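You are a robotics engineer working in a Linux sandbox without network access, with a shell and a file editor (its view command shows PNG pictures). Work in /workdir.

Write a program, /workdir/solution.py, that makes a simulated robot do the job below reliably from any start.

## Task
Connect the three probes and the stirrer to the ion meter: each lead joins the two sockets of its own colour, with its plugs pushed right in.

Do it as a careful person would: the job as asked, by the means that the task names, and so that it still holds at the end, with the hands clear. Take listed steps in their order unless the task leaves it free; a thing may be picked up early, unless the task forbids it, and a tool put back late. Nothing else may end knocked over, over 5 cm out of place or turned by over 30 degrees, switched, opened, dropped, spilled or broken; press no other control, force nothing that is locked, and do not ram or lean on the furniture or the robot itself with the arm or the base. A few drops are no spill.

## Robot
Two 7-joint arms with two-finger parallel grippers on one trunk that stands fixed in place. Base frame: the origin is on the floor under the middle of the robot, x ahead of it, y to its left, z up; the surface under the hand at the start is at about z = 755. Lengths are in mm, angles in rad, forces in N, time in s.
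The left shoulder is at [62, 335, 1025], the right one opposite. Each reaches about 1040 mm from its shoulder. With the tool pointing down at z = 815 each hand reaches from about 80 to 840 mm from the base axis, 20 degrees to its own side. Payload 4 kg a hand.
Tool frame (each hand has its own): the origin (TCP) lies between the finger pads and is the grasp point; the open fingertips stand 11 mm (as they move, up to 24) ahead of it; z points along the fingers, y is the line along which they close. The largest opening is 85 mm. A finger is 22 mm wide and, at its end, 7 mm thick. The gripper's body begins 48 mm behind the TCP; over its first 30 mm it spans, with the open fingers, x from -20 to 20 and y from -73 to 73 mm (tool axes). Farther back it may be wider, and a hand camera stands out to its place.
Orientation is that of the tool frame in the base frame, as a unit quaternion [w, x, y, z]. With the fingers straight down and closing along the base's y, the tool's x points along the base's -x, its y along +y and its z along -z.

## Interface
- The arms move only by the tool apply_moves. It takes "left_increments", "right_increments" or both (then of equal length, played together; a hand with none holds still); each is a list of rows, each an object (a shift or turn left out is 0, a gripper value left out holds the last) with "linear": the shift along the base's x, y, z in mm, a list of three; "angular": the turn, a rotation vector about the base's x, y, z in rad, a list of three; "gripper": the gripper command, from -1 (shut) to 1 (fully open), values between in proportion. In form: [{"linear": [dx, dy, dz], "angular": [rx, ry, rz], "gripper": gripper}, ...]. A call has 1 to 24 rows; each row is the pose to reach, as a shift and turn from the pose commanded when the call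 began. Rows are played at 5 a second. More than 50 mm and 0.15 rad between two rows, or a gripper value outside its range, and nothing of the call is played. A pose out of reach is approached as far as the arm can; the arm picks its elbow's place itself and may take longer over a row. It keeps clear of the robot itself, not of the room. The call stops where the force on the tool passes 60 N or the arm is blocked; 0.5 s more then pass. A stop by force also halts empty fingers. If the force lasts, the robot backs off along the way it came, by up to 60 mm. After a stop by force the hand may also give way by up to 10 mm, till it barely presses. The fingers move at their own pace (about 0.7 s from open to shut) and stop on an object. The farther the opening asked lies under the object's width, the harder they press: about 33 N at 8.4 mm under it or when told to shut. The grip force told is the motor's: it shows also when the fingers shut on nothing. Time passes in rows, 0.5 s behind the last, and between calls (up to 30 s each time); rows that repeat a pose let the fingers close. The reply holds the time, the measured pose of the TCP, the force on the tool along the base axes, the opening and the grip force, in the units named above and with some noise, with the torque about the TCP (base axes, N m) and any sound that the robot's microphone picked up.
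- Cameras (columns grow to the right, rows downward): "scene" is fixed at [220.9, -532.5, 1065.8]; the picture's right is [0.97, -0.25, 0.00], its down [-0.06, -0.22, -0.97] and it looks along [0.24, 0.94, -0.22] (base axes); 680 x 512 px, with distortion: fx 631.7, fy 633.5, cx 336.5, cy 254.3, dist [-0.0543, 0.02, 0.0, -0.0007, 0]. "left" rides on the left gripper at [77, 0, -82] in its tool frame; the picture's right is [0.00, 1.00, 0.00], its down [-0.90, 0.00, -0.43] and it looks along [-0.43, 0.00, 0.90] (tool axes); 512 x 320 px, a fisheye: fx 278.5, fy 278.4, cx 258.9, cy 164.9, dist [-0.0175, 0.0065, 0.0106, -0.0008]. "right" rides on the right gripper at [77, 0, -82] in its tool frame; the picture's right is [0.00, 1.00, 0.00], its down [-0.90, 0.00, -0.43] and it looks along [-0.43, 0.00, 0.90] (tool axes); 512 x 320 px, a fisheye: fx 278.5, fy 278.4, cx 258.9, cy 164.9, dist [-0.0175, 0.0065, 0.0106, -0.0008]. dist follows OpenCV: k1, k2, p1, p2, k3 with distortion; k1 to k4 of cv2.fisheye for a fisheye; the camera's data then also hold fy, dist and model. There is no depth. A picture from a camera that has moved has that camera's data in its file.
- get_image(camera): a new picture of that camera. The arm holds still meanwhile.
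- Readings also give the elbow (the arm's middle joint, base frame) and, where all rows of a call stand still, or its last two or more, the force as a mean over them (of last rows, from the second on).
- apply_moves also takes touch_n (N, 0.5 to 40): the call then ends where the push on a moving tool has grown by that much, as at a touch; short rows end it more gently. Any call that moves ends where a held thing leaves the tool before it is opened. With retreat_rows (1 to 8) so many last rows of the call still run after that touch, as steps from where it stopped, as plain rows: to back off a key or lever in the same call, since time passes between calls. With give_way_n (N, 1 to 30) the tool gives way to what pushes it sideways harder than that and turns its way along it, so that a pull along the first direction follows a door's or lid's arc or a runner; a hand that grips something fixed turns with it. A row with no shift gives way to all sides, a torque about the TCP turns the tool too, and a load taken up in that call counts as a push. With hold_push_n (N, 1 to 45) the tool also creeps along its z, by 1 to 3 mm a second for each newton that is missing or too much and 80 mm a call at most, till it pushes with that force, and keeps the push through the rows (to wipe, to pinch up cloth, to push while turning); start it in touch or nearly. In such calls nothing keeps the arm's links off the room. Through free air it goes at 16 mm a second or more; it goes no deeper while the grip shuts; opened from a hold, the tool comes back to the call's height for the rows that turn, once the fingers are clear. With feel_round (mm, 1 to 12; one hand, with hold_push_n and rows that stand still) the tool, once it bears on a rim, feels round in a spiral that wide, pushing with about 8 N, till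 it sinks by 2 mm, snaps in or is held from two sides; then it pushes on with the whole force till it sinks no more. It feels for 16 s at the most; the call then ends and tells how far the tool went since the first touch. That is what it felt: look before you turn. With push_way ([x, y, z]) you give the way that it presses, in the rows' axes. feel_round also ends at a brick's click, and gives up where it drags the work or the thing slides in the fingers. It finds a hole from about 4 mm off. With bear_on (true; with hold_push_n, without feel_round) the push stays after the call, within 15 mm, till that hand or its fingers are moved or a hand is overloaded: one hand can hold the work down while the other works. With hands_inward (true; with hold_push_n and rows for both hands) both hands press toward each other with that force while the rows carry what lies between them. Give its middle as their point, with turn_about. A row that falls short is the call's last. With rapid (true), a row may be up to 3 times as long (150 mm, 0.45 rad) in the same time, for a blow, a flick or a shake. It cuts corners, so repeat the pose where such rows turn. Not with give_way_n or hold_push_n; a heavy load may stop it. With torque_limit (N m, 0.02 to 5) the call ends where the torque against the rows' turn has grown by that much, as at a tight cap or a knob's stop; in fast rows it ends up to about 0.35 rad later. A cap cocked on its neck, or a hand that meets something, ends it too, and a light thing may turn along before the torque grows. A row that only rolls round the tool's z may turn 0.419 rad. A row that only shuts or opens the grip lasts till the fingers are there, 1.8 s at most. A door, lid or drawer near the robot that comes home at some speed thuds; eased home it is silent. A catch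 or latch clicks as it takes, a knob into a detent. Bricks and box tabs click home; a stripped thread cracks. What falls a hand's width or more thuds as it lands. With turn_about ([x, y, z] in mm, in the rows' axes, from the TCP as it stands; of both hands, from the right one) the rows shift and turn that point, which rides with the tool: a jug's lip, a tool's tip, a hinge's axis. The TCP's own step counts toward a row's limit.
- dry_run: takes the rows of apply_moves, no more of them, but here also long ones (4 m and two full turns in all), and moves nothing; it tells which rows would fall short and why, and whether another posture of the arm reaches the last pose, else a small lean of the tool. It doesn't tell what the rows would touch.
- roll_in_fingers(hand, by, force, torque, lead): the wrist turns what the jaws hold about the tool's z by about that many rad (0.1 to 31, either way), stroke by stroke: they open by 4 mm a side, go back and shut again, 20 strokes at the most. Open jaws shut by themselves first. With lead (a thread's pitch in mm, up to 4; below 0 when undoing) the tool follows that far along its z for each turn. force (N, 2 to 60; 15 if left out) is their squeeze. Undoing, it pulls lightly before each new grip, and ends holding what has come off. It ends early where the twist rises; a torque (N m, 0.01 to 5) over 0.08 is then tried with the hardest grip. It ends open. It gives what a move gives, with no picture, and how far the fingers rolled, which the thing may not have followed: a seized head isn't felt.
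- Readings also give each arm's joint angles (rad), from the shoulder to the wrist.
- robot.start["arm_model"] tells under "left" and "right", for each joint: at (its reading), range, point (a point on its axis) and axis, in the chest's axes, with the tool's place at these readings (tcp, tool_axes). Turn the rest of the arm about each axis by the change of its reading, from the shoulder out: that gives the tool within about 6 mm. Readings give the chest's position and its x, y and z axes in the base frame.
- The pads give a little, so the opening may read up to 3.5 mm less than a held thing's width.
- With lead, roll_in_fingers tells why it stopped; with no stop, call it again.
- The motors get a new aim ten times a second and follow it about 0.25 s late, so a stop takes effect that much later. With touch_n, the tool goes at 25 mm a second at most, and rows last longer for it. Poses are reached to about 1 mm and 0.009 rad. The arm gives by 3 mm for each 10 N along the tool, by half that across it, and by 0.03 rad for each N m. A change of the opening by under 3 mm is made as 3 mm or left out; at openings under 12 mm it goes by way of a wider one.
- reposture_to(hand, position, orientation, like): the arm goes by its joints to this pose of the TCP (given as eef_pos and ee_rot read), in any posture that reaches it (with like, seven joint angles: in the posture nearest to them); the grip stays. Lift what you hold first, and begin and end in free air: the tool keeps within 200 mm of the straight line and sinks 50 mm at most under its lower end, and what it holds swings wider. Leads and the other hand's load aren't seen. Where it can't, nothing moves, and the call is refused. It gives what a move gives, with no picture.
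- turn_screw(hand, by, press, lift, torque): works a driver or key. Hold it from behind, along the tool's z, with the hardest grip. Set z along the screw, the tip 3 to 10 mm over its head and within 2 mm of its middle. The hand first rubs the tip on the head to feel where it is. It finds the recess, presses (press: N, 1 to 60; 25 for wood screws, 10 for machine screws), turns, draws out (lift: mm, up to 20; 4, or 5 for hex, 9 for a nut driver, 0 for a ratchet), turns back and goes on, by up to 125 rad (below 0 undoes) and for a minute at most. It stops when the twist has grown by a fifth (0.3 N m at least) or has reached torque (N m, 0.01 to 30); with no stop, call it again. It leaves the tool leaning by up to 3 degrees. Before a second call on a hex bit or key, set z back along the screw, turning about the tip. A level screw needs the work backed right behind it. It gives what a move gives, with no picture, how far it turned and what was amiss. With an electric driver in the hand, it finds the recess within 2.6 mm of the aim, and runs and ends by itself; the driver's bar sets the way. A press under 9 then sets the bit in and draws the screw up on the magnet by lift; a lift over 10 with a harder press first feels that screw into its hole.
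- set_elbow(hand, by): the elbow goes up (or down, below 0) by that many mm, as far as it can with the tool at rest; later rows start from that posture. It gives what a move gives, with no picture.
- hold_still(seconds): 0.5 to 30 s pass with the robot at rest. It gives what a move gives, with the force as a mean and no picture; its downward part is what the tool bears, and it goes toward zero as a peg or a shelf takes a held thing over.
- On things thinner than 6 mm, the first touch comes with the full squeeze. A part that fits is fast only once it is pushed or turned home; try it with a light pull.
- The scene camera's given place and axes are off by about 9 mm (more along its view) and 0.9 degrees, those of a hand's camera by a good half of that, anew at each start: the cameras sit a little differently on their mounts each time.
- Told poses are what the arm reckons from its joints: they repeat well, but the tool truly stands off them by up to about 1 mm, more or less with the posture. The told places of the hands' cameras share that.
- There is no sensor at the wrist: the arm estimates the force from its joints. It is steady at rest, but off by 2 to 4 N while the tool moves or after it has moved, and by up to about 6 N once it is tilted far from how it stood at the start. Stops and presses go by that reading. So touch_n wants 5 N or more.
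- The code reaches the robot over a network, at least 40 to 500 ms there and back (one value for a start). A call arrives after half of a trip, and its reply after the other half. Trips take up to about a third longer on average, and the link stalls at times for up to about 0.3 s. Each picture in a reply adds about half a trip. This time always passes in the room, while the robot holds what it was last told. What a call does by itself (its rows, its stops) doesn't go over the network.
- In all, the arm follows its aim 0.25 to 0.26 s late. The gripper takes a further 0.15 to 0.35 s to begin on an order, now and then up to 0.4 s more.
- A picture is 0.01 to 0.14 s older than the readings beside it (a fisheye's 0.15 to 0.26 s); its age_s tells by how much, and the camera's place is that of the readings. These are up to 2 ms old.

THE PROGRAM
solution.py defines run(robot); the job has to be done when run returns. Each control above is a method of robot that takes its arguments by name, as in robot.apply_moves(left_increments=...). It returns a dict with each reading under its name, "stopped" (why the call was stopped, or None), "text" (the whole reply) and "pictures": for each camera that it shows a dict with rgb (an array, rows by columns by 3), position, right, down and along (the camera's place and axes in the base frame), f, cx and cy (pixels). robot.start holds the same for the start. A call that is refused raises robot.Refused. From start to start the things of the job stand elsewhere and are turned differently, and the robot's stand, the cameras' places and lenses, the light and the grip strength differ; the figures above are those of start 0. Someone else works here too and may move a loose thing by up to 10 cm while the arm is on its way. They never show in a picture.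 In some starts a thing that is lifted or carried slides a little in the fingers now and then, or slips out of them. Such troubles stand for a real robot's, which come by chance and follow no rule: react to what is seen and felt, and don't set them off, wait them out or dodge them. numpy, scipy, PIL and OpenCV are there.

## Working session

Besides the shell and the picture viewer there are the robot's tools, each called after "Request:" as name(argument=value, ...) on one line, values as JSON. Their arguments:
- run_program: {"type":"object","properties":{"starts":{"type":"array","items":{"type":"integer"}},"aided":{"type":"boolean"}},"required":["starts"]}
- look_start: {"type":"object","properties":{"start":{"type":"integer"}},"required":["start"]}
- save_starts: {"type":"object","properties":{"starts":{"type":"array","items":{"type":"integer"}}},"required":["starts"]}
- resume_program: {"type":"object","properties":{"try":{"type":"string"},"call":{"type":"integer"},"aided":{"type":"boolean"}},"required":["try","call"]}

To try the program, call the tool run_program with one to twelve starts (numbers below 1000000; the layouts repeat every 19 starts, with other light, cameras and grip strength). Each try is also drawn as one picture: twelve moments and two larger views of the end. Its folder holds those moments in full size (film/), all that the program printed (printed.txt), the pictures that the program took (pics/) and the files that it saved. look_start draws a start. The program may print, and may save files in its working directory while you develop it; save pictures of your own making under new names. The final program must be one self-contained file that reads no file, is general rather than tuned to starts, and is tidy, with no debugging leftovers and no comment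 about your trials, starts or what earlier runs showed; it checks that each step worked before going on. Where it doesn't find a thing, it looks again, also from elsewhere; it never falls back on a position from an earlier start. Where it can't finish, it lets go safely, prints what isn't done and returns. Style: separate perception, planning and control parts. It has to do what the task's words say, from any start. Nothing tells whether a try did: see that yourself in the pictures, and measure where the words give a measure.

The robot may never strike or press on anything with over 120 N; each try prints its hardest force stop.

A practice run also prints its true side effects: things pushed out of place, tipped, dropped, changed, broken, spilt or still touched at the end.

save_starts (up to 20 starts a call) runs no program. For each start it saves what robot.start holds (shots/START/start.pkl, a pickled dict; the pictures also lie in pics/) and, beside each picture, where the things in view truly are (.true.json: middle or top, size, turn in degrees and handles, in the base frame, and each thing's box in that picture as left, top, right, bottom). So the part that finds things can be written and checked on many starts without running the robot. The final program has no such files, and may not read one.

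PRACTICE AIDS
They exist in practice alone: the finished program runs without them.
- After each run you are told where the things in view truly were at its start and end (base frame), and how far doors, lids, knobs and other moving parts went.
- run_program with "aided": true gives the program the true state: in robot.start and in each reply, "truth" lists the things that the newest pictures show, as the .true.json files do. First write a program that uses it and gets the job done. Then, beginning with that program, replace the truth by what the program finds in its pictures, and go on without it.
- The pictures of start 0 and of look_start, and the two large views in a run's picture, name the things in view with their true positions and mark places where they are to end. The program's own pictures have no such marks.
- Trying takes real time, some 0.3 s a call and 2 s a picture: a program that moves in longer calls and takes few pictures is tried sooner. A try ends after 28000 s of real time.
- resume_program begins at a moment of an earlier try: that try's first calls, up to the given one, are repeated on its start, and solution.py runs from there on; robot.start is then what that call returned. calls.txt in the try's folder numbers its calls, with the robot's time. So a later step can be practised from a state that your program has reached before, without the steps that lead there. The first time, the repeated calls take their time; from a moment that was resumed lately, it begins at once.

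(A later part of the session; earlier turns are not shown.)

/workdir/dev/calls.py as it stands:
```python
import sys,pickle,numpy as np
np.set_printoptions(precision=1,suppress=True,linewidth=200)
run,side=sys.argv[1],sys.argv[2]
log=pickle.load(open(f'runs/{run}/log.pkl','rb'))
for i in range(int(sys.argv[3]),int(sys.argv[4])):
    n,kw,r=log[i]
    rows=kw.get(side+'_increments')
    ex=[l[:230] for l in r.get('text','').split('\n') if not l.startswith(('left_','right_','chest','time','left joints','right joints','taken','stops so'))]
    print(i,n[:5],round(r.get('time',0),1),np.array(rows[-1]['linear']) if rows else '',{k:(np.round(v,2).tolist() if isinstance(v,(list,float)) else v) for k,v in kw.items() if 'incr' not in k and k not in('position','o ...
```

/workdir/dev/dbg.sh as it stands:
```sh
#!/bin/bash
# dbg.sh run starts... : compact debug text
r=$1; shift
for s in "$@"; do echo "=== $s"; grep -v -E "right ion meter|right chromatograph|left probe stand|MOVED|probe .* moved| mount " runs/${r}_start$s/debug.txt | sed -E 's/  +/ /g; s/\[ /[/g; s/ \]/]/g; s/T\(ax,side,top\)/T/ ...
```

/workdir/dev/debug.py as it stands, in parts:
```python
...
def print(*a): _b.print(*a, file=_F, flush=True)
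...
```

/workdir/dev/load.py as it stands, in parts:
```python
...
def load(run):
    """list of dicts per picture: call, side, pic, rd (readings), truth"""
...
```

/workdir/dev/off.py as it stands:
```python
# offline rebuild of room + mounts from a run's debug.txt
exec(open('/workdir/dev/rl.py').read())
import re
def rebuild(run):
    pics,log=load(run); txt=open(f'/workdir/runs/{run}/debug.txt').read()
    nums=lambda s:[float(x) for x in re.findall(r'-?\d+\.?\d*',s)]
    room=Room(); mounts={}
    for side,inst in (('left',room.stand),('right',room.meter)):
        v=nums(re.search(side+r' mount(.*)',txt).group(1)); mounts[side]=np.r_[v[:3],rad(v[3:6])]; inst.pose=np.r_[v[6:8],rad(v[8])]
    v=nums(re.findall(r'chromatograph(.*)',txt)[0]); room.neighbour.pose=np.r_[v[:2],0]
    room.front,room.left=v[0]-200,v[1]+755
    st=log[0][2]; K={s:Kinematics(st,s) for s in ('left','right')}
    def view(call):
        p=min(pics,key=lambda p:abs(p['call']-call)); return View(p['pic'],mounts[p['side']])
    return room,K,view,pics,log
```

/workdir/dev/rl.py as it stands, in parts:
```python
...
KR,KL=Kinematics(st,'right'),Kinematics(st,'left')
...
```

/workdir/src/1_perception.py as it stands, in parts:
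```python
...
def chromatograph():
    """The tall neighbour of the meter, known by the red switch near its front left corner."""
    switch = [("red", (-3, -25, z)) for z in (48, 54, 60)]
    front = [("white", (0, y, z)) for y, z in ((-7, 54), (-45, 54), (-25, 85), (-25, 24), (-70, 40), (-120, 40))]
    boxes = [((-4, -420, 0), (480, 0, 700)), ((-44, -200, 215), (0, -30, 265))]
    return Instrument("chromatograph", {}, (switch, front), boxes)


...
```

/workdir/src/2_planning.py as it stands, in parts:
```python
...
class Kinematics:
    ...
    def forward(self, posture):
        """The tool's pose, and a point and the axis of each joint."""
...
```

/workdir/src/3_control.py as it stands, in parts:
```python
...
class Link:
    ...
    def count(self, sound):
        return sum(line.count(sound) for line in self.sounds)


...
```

```bash
cd /workdir && W=200 dev/dbg.sh 023 1304 | sed -n '/pick right red \[4/,$p' | tail -32; python3 dev/calls.py 023_start1304 left 562 578 | cut -c1-170;  W=200 dev/dbg.sh 023 1898 | tail -9; python3 dev/calls.py 023_start1898 left 526 548 | cut -c1-140
```

```text
[397] brace [105. -0.5 130.] F [13.3 -0.9 36.7] gap 120
[405] lay down at [434.7 326.5 781.7] 92
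the red plug has slid in the fingers
[430] pick right red [429.6 337.8] 59 T [431.0, 338.0, 761.0] 148.0 90
[436] height -0.2 opening 12.8 grip 32.9
[439] held: back 26.6 side 0.4 opening 12.8 T [0.2 -0.5 0.5] tilt 90
[455] brace [105.1 0.1 129.9] F [13.3 0.2 34.2] gap 117
[457] aim True moved [2. -1. 0.]
[462] feel 0 0 3.8@4 5.3@9 6.3@13 tip [0.1 0.6] F [-0.6 -0.7] T [-0.4 0.2 -0.4] tilt 90
[466] SNAP 1 0 7.0@17 8.7@20 13.9@20 17.1@24 tip [-0.3 2.] F [-3.8 -2.2] T [-6.3 0.5 -1.3] tilt 89
[493] pick left yellow [355. 371.5] 90 T [354.0, 373.0, 761.0] 0.0 90
[499] height -0.1 opening 12.1 grip 32.6
[502] held: back 26.4 side -0.4 opening 12.1 T [0.8 -0.2 0.3] tilt 90
[515] feel 0 0 2.9@5 4.3@5 9.2@8 tip [-0.3 0.3] F [1.4 -1.6] T [-0.2 1.3 -0.2] tilt 1
[516] SNAP 1 0 9.6@16 tip [-0.3 1.1] F [1.6 -2.] T [0.4 1. 0.1] tilt 0
[521] risky way [530.8 304.8 971.3] [400. 361.7 974.8] risk 21 ends [37, 140]
[531] pick left green [515.9 433.1] 73 tilt/skew [12. 20.] 0.0 cost 3.6 T [515.0, 435.0, 762.0] 71.0 87
[539] height -0.8 opening 12.1 grip 32.8
[542] held: back 27.9 side -0.9 opening 12.1 T [0.4 1. 0.8] tilt 88
[563] feel 0 0 1.6@6 2.0@8 3.4@11 tip [-0.5 0.5] F [-0.1 1.3] T [0.6 1.2 0.5] tilt 1
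[567] SNAP 1 0 4.4@16 4.8@21 9.5@19 9.5@26 tip [-0.7 0.6] F [2.3 1.3] T [0.5 1.3 0.7] tilt 0
# 572 the left upper arm leant on something, up to 19 N | stopped in row 1 (left hand): the arm was blocked (upper arm on something outside)
the left hand was stopped: stopped in row 1 (left hand): the arm was blocked (upper arm on something outside)
# 573 the left upper arm leant on something, up to 14 N
[584] risky way [577.7 247.2 1030.7] [468.7 294.3 850.8] risk 9 ends [13, 20]
[589] pick left blue [465.6 317.3] 97 tilt/skew [12. 0.] 0.0 cost 1.7 T [465.0, 319.0, 761.0] -173.0 90
[595] height -0.1 opening 12.1 grip 32.6
[598] held: back 28.3 side -0.8 opening 12.1 T [0. 1.1 0.3] tilt 90
[617] feel 0 0 2.0@4 3.7@8 4.9@13 tip [-0.7 0.5] F [-1.2 -0.3] T [0.1 1.4 0.] tilt 1
[620] SNAP 1 0 8.0@13 9.5@19 9.5@25 tip [-0.7 0.7] F [1.2 -2.7] T [0.5 1.5 0.3] tilt 2
[625] risky way [527.4 385.2 958.3] [265. 470. 1110.] risk 15 ends [39, 315]
[630] DONE {'blue', 'yellow', 'red', 'green'} {'blue', 'yellow', 'red', 'green'} ['heard: snap', 'heard: snap', 'heard: snap', 'heard: snap', 'heard: snap', 'heard: snap', 'heard: snap', 'heard: snap'
562 apply 1030.7 [-0.4  0.2 -2.3] {} [580.8, 321.9, 948.9] [-2.5, -0.6, 10.1] 12.1
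563 apply 1032.0 [-0.7 -0.2 -3.7] {} [580.9, 321.4, 947.7] [-1.2, -1.0, 13.0] 12.1
564 apply 1033.4 [-0.5 -0.  -4.2] {} [581.1, 321.4, 946.9] [0.3, 0.2, 18.7] 12.1
565 apply 1034.8 [-0.4  0.2 -3.4] {} [581.1, 321.5, 946.5] [-0.8, 0.4, 23.2] 12.1
566 apply 1036.2 [-0.4 -0.  -3.1] {} [581.2, 321.1, 942.0] [-0.7, 0.8, 21.7] 12.1 heard: snap
567 apply 1037.6 [-0.8  0.  -4.2] {} [581.1, 321.1, 941.9] [-0.3, 1.2, 27.9] 12.1
568 apply 1039.0 [ 2.9  1.2 13.8] {} [581.3, 321.1, 942.1] [1.0, -1.8, 6.3] 12.1
569 apply 1040.3 [ 0.7 -0.3  2.3] {} [581.2, 321.0, 942.1] [-1.8, -2.8, 3.5] 12.1
570 apply 1042.1 [0. 0. 0.] {} [581.7, 322.9, 942.0] [-1.1, -0.8, 2.7] 28.1
571 apply 1043.0 [0. 0. 0.] {} [581.6, 322.8, 941.9] [-1.1, -0.8, 2.8] 28.1
572 apply 1045.7 [-53.8  23.5  12.5] {} [582.1, 321.4, 943.1] [-1.0, -0.8, 2.2] 28.1 the left upper arm leant on something, up to 19 N stopped in row 1 (left hand): the a
573 repos 1050.7  {} [536.6, 185.8, 1157.1] [-0.7, 1.6, 2.0] 28.1 the left upper arm leant on something, up to 14 N
574 repos 1052.9  {} [430.0, 109.7, 1193.4] [0.2, 0.1, 3.8] 28.1
575 repos 1055.2  {} [340.2, 132.5, 1142.8] [0.1, 1.1, 1.1] 28.1
576 repos 1057.6  {} [329.0, 237.4, 1071.4] [-0.3, -1.7, 0.2] 28.1
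577 repos 1060.2  {} [400.3, 361.6, 974.7] [-0.6, -2.0, 0.3] 28.1
[500] SNAP 1 0 8.7@12 9.6@19 tip [0.3 0.6] F [1.6 -2.2] T [0.4 -0. 0.1] tilt 0
[518] pick left blue [312.4 484.3] 69 tilt/skew [12. 10.] 0.0 cost 2.4 T [312.0, 485.0, 761.0] -21.0 90
[524] height -0.4 opening 12.0 grip 34.1
[527] held: back 29.0 side -0.5 opening 12.0 T [-0.5 0.2 -0.2] tilt 90
the left hand pulls on a lead that is caught
[543] feel 0 0 2.6@4 3.9@9 4.7@12 tip [0.1 -0.1] F [1.2 -2.1] T [0.3 0.4 -0.] tilt 0
[546] SNAP 1 0 6.0@15 9.6@16 9.7@25 tip [-0.1 0.2] F [1.7 -1.7] T [0.3 0.6 0.1] tilt 1
[551] risky way [495.5 415.3 957.3] [265. 470. 1110.] risk 20 ends [36, 274]
[556] DONE {'red', 'green', 'blue', 'yellow'} {'green', 'blue', 'yellow', 'red'} ['heard: snap', 'heard: snap', 'heard: snap', 'heard: snap', 'heard: snap', 'heard: snap', 'heard: snap', 'heard: snap'
526 apply 909.7 [0. 0. 0.] {} [310.7, 476.3, 836.2] [-0.2, -1.4, -3.1] 12.0
527 get_i 0  {} None None None
528 repos 912.1  {} [350.1, 462.1, 861.6] [0.0, 0.1, -3.3] 12.0
529 repos 914.8  {} [390.5, 447.9, 886.1] [-3.0, -1.5, -1.7] 12.0
530 repos 918.5  {} [431.6, 435.2, 912.8] [-2.9, -2.0, -2.4] 12.0
531 repos 920.3  {} [471.5, 421.3, 938.1] [-4.8, -2.9, -2.7] 12.0
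532 repos 922.2  {} [508.7, 404.3, 962.2] [-5.6, -2.6, -4.9] 12.0
533 repos 924.0  {} [548.6, 390.5, 987.6] [-7.6, -5.2, -4.6] 12.0
534 repos 925.8  {} [508.8, 404.7, 961.9] [-4.9, -2.6, -2.2] 12.0
535 repos 927.6  {} [547.8, 389.9, 987.1] [-7.5, -2.3, -2.9] 12.0
536 apply 928.5 [0. 0. 0.] {} [547.6, 390.0, 987.0] [-7.4, -2.3, -3.1] 12.0
537 get_i 0  {} None None None
538 apply 931.0 [  0.2   0.5 -32.1] {'touch_n': 14} [548.0, 391.1, 955.1] [-5.7, -3.0, -4.7] 12.0
539 apply 932.1 [-0.2 -0.6 -0.2] {'touch_n': 14} [548.0, 391.0, 955.0] [-6.3, -3.5, -4.3] 12.0
540 apply 933.8 [-0.2 -0.5 -6.1] {} [547.5, 390.4, 950.1] [-3.8, -2.4, -1.7] 12.0
541 apply 935.0 [-0.2  0.2 -1.8] {} [547.5, 390.5, 949.2] [-4.6, -1.5, 0.1] 12.0
542 apply 936.3 [-0.3  0.4 -3. ] {} [547.7, 390.6, 948.0] [-4.8, -2.1, 4.9] 12.0
543 apply 937.6 [-0.4  0.1 -2.6] {} [547.9, 390.7, 947.1] [-3.9, -3.3, 8.2] 12.0
544 apply 938.8 [-0.2 -0.2 -2.7] {} [548.3, 390.5, 946.3] [-5.1, -3.1, 10.7] 12.0
545 apply 940.1 [-0.7  0.1 -4. ] {} [548.2, 390.4, 942.7] [-1.6, -2.7, 11.2] 12.0 heard: snap
546 apply 941.4 [-1.   0.4 -5.9] {} [548.0, 390.5, 942.4] [-4.0, -2.7, 21.1] 12.0
547 apply 942.6 [ 2.7  0.1 12.8] {} [548.2, 390.4, 942.7] [-4.8, -4.0, 1.0] 12.0
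```

```bash
cd /workdir && cat > dev/t37.py <<'EOF'
exec(open('/workdir/dev/off.py').read())
np.set_printoptions(precision=2,suppress=True,linewidth=170)
room,K,view,pics,log=rebuild('023_start1304'); print('left wall',room.left)
for i in (551,552,553,554,557,560,567,571,572,573):
    n,k,r=log[i]
    if 'time' in r: q=np.array(r['left_joint angles']); print(i,n,r['left_eef_pos'],r['left_elbow'],q,K['left'].forward(q)[1][5].round())
print(log[572][2]['text'][-600:])
# extremes of the elbows in all runs
for d in sorted(glob.glob('/workdir/runs/02[23]_*')):
    log=pickle.load(open(d+'/log.pkl','rb')); E=np.array([r['left_elbow'] for n,k,r in log if 'left_elbow' in r]); 
    nb=[float(x) for x in re.findall(r'-?\d+\.?\d*',re.findall(r'chromatograph(.*)',open(d+'/debug.txt').read())[0])]
    i=np.argmax(E[:,1]); j=np.argmin(E[:,0]); k=np.argmin(E[:,2])
    print(d[14:],'wall',nb[1]+755,'max y',E[i],'min x',E[j],'min z',E[k], [r['text'].count('leant') for n,k,r in log if 'leant' in r.get('text','')])
EOF
python3 dev/t37.py
```

```text
left wall 615.0
551 reposture_to [535.1, 216.6, 1096.1] [157.0, 360.9, 1433.0] [-0.25  0.24  0.14  2.19 -1.6   1.15 -0.92] [ 346.  441. 1195.]
552 reposture_to [564.3, 262.2, 1074.7] [182.0, 372.8, 1425.1] [-0.3   0.31  0.13  2.31 -1.9   1.13 -0.62] [ 325.  442. 1154.]
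553 reposture_to [580.9, 322.1, 986.3] [293.0, 417.0, 1364.0] [-0.34  0.63  0.13  2.45 -2.27  1.38 -0.1 ] [ 303.  443. 1051.]
554 apply_moves [580.9, 321.6, 986.5] [293.0, 417.0, 1364.0] [-0.34  0.63  0.13  2.45 -2.27  1.38 -0.1 ] [ 303.  442. 1051.]
557 apply_moves [581.6, 320.9, 954.7] [329.0, 429.9, 1332.0] [-0.34  0.75  0.13  2.46 -2.3   1.46 -0.01] [ 304.  441. 1020.]
560 apply_moves [580.6, 321.4, 949.8] [336.0, 434.0, 1325.0] [-0.34  0.77  0.13  2.46 -2.3   1.49  0.01] [ 303.  442. 1013.]
567 apply_moves [581.1, 321.1, 941.9] [337.1, 432.0, 1324.1] [-0.33  0.78  0.13  2.45 -2.3   1.46 -0.  ] [ 305.  441. 1012.]
571 apply_moves [581.6, 322.8, 941.9] [335.0, 430.9, 1327.1] [-0.33  0.77  0.13  2.45 -2.3   1.45 -0.01] [ 305.  443. 1015.]
572 apply_moves [582.1, 321.4, 943.1] [261.0, 587.0, 1290.0] [-0.89  0.9  -0.63  2.43 -2.45  1.05  0.43] [ 306.  441. 1015.]
573 reposture_to [536.6, 185.8, 1157.1] [135.0, 436.1, 1425.0] [-0.9   0.32 -0.7   2.19 -1.73  1.05 -0.66] [ 346.  427. 1192.]
t_contact_force: [1.5, 0.8, -1.9]
right_wrist_torque: [-0.12, 0.34, 0.05]
right_opening: 28.1
right_gripper_force: 0.0
right_joint angles: [-0.213, -0.042, -0.632, 1.751, -0.024, 1.422, 2.203]
right_elbow: [37.8, -331.9, 1445.0]
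left joints allow a turn about the tool's z of: [3.665, -4.363]
the left upper arm leant on something, up to 19 N
chest position: [-0.0, -0.5, 1024.7]
chest axes: [[1.0, 0.0, 0.0001], [0.0, 1.0, 0.0004], [-0.0001, -0.0004, 1.0]]
stops so far: 1
stopped in row 1 (left hand): the arm was blocked (upper arm on something outside); the commanded pose is now the measured one
022_start100 wall 669.0 max y [ 379.9  477.1 1255.1] min x [ -15.9  319.1 1439.1] min z [ 440.9  322.9 1203.7] []
022_start1014 wall 672.0 max y [ 107.   502.1 1406.1] min x [ -24.   314.  1437.1] min z [ 449.9  402.1 1163.9] []
022_start1111 wall 621.0 max y [  49.   533.9 1393.1] min x [ -42.1  294.1 1431.1] min z [ 424.   300.  1233.1] []
022_start1207 wall 609.0 max y [ 165.   497.1 1397. ] min x [ -14.9  314.9 1439.1] min z [ 462.   313.9 1147.1] []
022_start1304 wall 618.0 max y [ 283.9  494.1 1341. ] min x [ -30.   309.  1435.1] min z [ 441.1  316.  1201.8] []
022_start1402 wall 624.0 max y [ 380.9  470.1 1258. ] min x [ -11.1  316.  1438.9] min z [ 459.9  307.2 1152.9] []
022_start1517 wall 618.0 max y [ 130.9  510.  1398.9] min x [ -34.1  293.  1432.9] min z [ 448.9  351.  1184.1] []
022_start1613 wall 672.0 max y [ 225.1  465.9 1387. ] min x [ -26.   306.8 1436.1] min z [ 437.1  350.9 1211.1] []
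022_start1704 wall 621.0 max y [ 194.   499.1 1386.1] min x [ -20.   316.1 1438. ] min z [ 390.2  204.9 1254. ] []
022_start1810 wall 669.0 max y [ 380.  477. 1255.] min x [ -16.1  319.  1438.9] min z [ 441.1  321.  1204.1] []
022_start412 wall 618.0 max y [ 223.1  529.9 1356.9] min x [ -21.   291.1 1436.2] min z [ 391.  209. 1255.] []
022_start858 wall 669.0 max y [ 125.9  479.8 1412.8] min x [ -23.8  314.  1437.1] min z [ 429.1  265.9 1216.9] []
023_start100 wall 666.0 max y [ 238.9  461.9 1381.8] min x [ -15.9  319.1 1438.1] min z [ 441.   326.1 1203.2] []
023_start1304 wall 615.0 max y [ 261.  587. 1290.] min x [ -28.9  310.  1435.9] min z [ 441.9  316.9 1199.8] [1, 1]
023_start1613 wall 672.0 max y [ 245.   444.  1385.1] min x [ -27.   347.9 1435.7] min z [ 436.9  352.1 1210. ] []
023_start1898 wall 675.0 max y [  58.1  509.9 1404.9] min x [ -32.  302. 1435.] min z [ 426.2  461.2 1186. ] []
023_start2012 wall 669.0 max y [ 288.1  507.  1330.9] min x [ -26.   350.2 1436. ] min z [ 427.1  459.  1186. ] []
023_start2107 wall 672.0 max y [ 285.1  498.  1337.9] min x [ -52.9  352.  1430. ] min z [ 427.2  459.2 1184.9] []
```

View /workdir/runs/023_start1304/film.png

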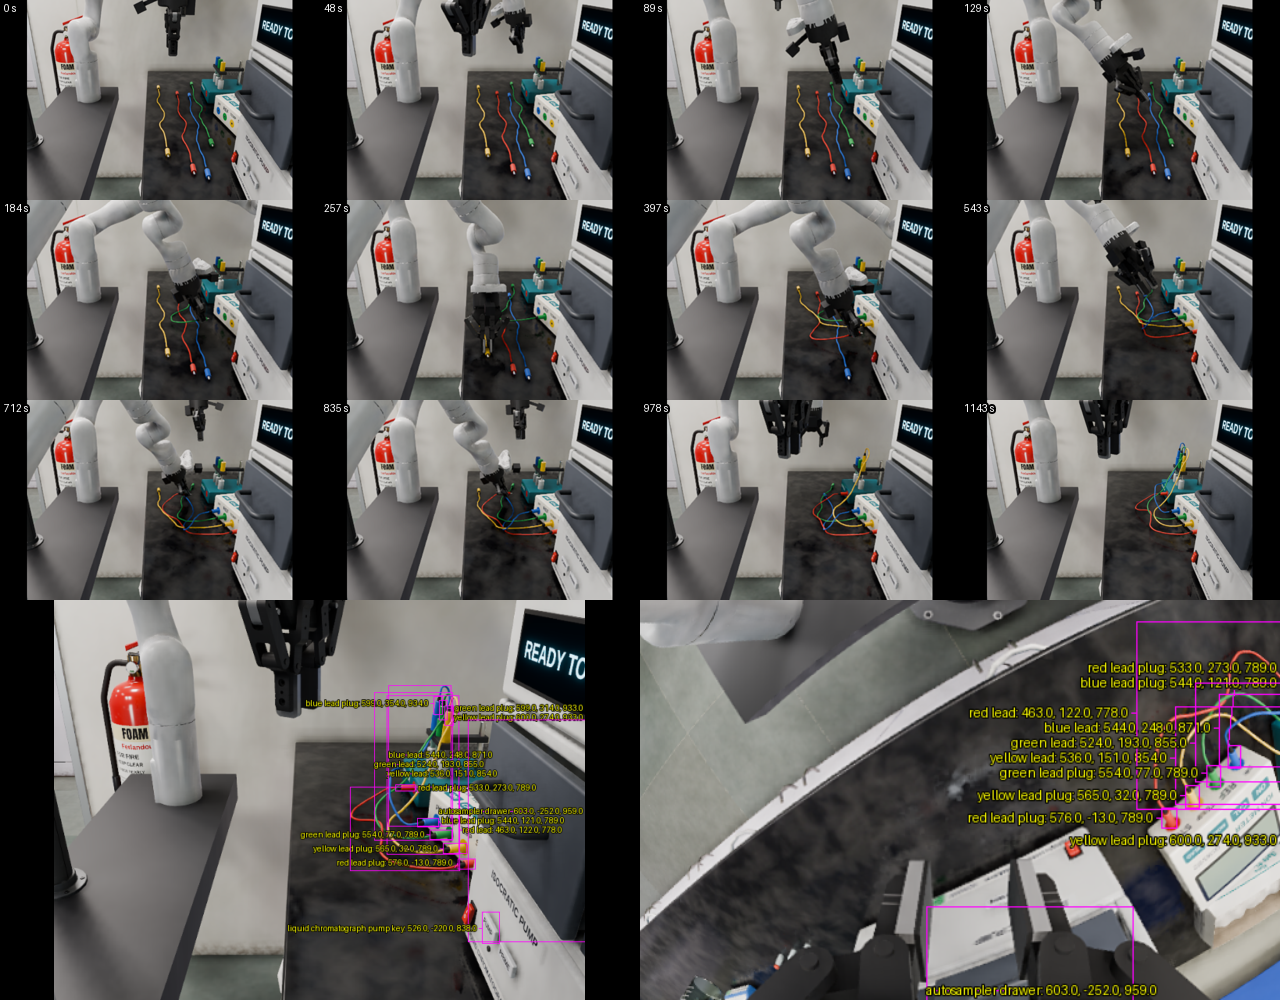

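```bash
cd /workdir && cat > dev/t38.py <<'EOF'
import re,glob,sys,numpy as np
nums=lambda s:[float(x) for x in re.findall(r'-?\d+\.?\d*',s)]
for r in sys.argv[1:]:
  for d in sorted(glob.glob(f'/workdir/runs/{r}_*')):
    out=[]; grip=0; cur=[]; t0=0
    for l in open(d+'/debug.txt'):
        m=re.search(r'grip ([\d.]+)',l)
        if m: grip=float(m.group(1))
        if re.search(r'feel|JAM|SNAP|LOST',l):
            tr=[(float(a),float(b)) for a,b in re.findall(r'(-?\d+\.\d)@(-?\d+)',l)]
            T=nums(l.split('top)')[1]) if 'top)' in l else [0]
            if 'feel' in l: cur=tr; t0=T[0]
            else: cur+=tr
            if 'SNAP' in l or 'LOST' in l:
                f=max([f for dep,f in cur if dep<8.3],default=0); sl=t0-T[0]
                out.append(f"{f:.0f}"+(f"(s{sl:.0f})" if sl>1.5 else '')+('L' if 'LOST' in l else '')+('' if re.search(r'SNAP 1 0',l) else 'J'))
    print(d[14:].replace('_start',' '),'grip',grip,' '.join(out))
EOF
python3 dev/t38.py 020 021 022 023
```

```text
020 11 grip 32.4 11 17 21(s8)LJ 26J
020 12 grip 33.5 17 15 15(s2) 11 20(s2) 15 15 7
020 13 grip 35.3 10 20 20 17 17 11 20
020 14 grip 42.2 12 21 12 20 25 10 7 12
020 15 grip 34.5 8 12 15(s2) 16(s2) 22(s4)LJ 18 12 13 20
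020 16 grip 32.7 20 12 22 12 16 12 13 11
020 18 grip 29.6 10 21(s2) 12
020 5 grip 35.7 22 11 10 7 6 20 20
020 6 grip 31.4 7 18 16 8 16(s2) 13 10
020 7 grip 42.8 8 19 20 16 16 7 21 9
020 8 grip 36.0 6 20 9 17 16 17 19
020 9 grip 29.1 17 13 6 12 11 17 18 13
021 100 grip 27.3 21 21 10
021 177 grip 29.0 18(s4) 21 12 8 15(s5) 21 12 18(s2)
021 255 grip 24.7 16(s2) 16 11 10 13 13 13 19
021 334 grip 42.0 7 12 13 20 18 7 15 16
021 412 grip 34.4 7 20 16 7 11 20 6
021 493 grip 31.8 17 16 19 11 7 16 20 12
021 565 grip 35.7 9 16 20 11 11 15 21 15
021 627 grip 34.5 8 6 8 17 20(s4) 12 10 12(s2)
021 704 grip 28.5 16 13 10 12 15 16 20 11
021 781 grip 26.7 12 11 16 12 15 7 11 25J
021 858 grip 36.9 15 12 18 6 20 20 20 21
021 935 grip 32.9 8 7 12 18 12 9 14 15
022 100 grip 26.8 20 19(s4) 10 13 6 12 -1(s5)LJ 16 12
022 1014 grip 29.7 17 17 12 9 21 12 11 12
022 1111 grip 43.7 11 21 12 7 16 11 15 16
022 1207 grip 25.6 7 12 15(s4) 20 15 15 21 15
022 1304 grip 33.1 13 9 16 15(s2) 21 7 26J 12
022 1402 grip 38.6 11 6 9 17 18 17 11 16
022 1517 grip 26.7 7 15 12 19 5 17 13 23
022 1613 grip 38.7 17(s2) 15 12 20 9 22 21
022 1704 grip 24.7 8 12 12 17 17 20 12 22
022 1810 grip 32.6 15 11 15(s4) 10 10 15 14(s3) 16
022 412 grip 34.7 8 21 16 10 12 20 7 11
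022 858 grip 36.7 13 12 12 8 21(s2) 20 15 21
023 100 grip 27.1 20 22 11 12 13 13 12 16
023 1304 grip 32.6 12 10 17(s2) 21 22(s9)LJ 17(s6) 5 21 13
023 1613 grip 38.4 21 14 11 16 11 12 20 20
023 1898 grip 34.1 20 17 21 20 13 22 12 15
023 2012 grip 29.7 12 13 8 7 13 20 15 6
023 2107 grip 27.3 17 12 8 14 9 16 9 12
```

```bash
cd /workdir && cat > dev/t29.py <<'EOF'
import pickle,glob,numpy as np
np.set_printoptions(precision=1,suppress=True,linewidth=170)
A=[]
for d in sorted(glob.glob('/workdir/runs/02[0-9]_*')):
    try: log=pickle.load(open(d+'/log.pkl','rb'))
    except Exception as e: continue
    last=None
    for i,(n,k,r) in enumerate(log):
        if n=='reposture_to' and 'time' in r:
            s=k['hand']; f=np.array(r[s+'_contact_force']); A.append((np.linalg.norm(f),np.linalg.norm(f-last[s+'_contact_force']),d[14:],i,s,r[s+'_opening'],f))
        if 'time' in r: last=r
for c in (0,1):
    A.sort(key=lambda a:-a[c]); print(len(A),np.percentile([a[c] for a in A],[50,90,99,99.9]))
    for a in A[:11]: print(round(a[0],1),round(a[1],1),*a[2:])
EOF
python3 dev/t29.py; python3 - <<'EOF'
exec(open('/workdir/dev/rl.py').read())
print(KL.range,KL.upper,KL.fore,KL.hand)
S=[]
for d in sorted(glob.glob('/workdir/runs/02[1-9]_*')):
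    log=pickle.load(open(d+'/log.pkl','rb'))
    for i,(n,k,r) in enumerate(log):
        if 'time' in r and n=='apply_moves':
            for s in ('left','right'):
                if s+'_increments' in k:
                    prev=[x for _,_,x in log[:i] if 'time' in x][-1]
                    S.append((np.linalg.norm(np.array(r[s+'_elbow'])-prev[s+'_elbow']),r[s+'_joint angles'][3],prev[s+'_joint angles'][3],d[14:],i,s,prev[s+'_elbow'],r[s+'_elbow'],np.round(k[s+'_increments'][-1]['linear'])))
S.sort(key=lambda a:-a[0])
for a in S[:14]: print(round(a[0]),*a[1:])
print(sorted([abs(a[1]) for a in S])[-10:])
EOF
```

```text
8407 [1.9 3.3 5.3 8.4]
17.0 7.2 021_start412 523 left 72.8 [  9.8 -13.9  -0.7]
13.3 11.6 021_start412 520 left 72.8 [ 8.3 -9.5  4.3]
12.7 1.0 021_start412 521 left 72.4 [ 7.3 -9.4  4.3]
12.5 0.2 021_start412 522 left 72.4 [ 7.2 -9.3  4.2]
10.3 3.3 023_start1898 533 left 12.0 [-7.6 -5.2 -4.6]
9.7 11.8 021_start412 524 left 72.1 [ 5.4 -5.3  6. ]
8.9 1.6 023_start1898 552 left 28.0 [-6.9 -4.7 -3. ]
8.5 5.7 021_start412 541 left 28.7 [ 3.5 -6.2 -4.6]
8.4 2.7 023_start1898 535 left 12.0 [-7.5 -2.3 -2.9]
8.3 2.5 023_start1898 489 left 12.0 [-7.3 -3.  -2.7]
7.9 2.4 023_start1898 532 left 12.0 [-5.6 -2.6 -4.9]
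8407 [1.7 2.9 4.3 6.7]
2.2 19.7 021_start100 231 right 28.0 [ 1.5 -1.5  0.7]
2.9 19.5 020_start5 270 right 28.2 [-1.3  2.3 -1.3]
1.7 17.6 023_start100 293 right 28.0 [-0.7 -1.3 -0.9]
3.9 16.1 022_start1810 289 right 28.1 [ 2.3 -0.9 -3. ]
3.6 13.8 022_start100 290 right 28.0 [ 2.2  1.1 -2.6]
9.7 11.8 021_start412 524 left 72.1 [ 5.4 -5.3  6. ]
13.3 11.6 021_start412 520 left 72.8 [ 8.3 -9.5  4.3]
0.5 8.8 021_start412 542 left 28.0 [0.1 0.1 0.5]
17.0 7.2 021_start412 523 left 72.8 [  9.8 -13.9  -0.7]
4.7 6.0 020_start15 196 right 11.9 [ 2.6 -0.8 -3.8]
8.5 5.7 021_start412 541 left 28.7 [ 3.5 -6.2 -4.6]
[[-3.1  3.1]
 [-2.2  2.2]
 [-3.1  3.1]
 [ 0.   2.5]
 [-3.1  3.1]
 [-2.   2. ]
 [-3.1  3.1]] 420.7686644845919 314.40865772482516 309.5000796904269
188 1.621 1.463 022_start1613 415 left [333.1, 181.8, 1309.0] [333.0, 367.0, 1343.0] [ 95. 221.   1.]
177 2.428 2.449 023_start1304 572 left [335.0, 430.9, 1327.1] [261.0, 587.0, 1290.0] [-54.  23.  12.]
168 2.525 2.423 022_start1111 386 left [276.0, 266.0, 1381.0] [203.2, 413.9, 1412.1] [-53.  12.  25.]
157 2.531 2.443 021_start781 396 left [276.0, 202.1, 1361.9] [222.9, 340.2, 1413.0] [-53.  11.  25.]
149 2.454 2.449 021_start935 413 left [169.9, 297.0, 1430.0] [240.1, 178.0, 1374.1] [  5.   8. -29.]
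142 2.396 2.061 021_start255 287 left [223.9, 378.1, 1409.1] [257.1, 241.9, 1386.0] [ -5.   2. -32.]
141 2.534 2.429 022_start1111 431 left [283.3, 297.9, 1380.0] [198.2, 405.1, 1415.0] [-53.  12.  25.]
128 1.649 1.126 021_start334 266 right [275.0, -26.8, 1222.1] [168.0, -23.8, 1293.1] [-87.  36.  -0.]
128 2.428 2.48 022_start1613 489 left [284.0, 229.1, 1365.9] [171.9, 252.0, 1422.9] [ 0.  0. 70.]
119 2.454 2.421 023_start1613 502 left [138.0, 425.1, 1427.0] [235.9, 362.0, 1405.0] [  8.  10. -30.]
116 1.354 1.443 023_start1304 363 right [210.0, -18.0, 1265.0] [303.1, -86.9, 1267.0] [ 2. -3.  5.]
115 2.475 2.368 022_start1517 470 left [183.9, 285.1, 1424.1] [221.8, 183.8, 1385.0] [ 12.   4. -29.]
100 1.131 1.37 023_start1898 79 right [186.1, -30.1, 1292.0] [188.0, 25.8, 1208.9] [ 10.  -8. -31.]
97 1.676 1.848 022_start100 269 right [295.0, -153.0, 1326.0] [357.0, -224.0, 1303.2] [53. -2. -0.]
[2.499, 2.499, 2.512, 2.515, 2.52, 2.525, 2.527, 2.531, 2.531, 2.534]
```

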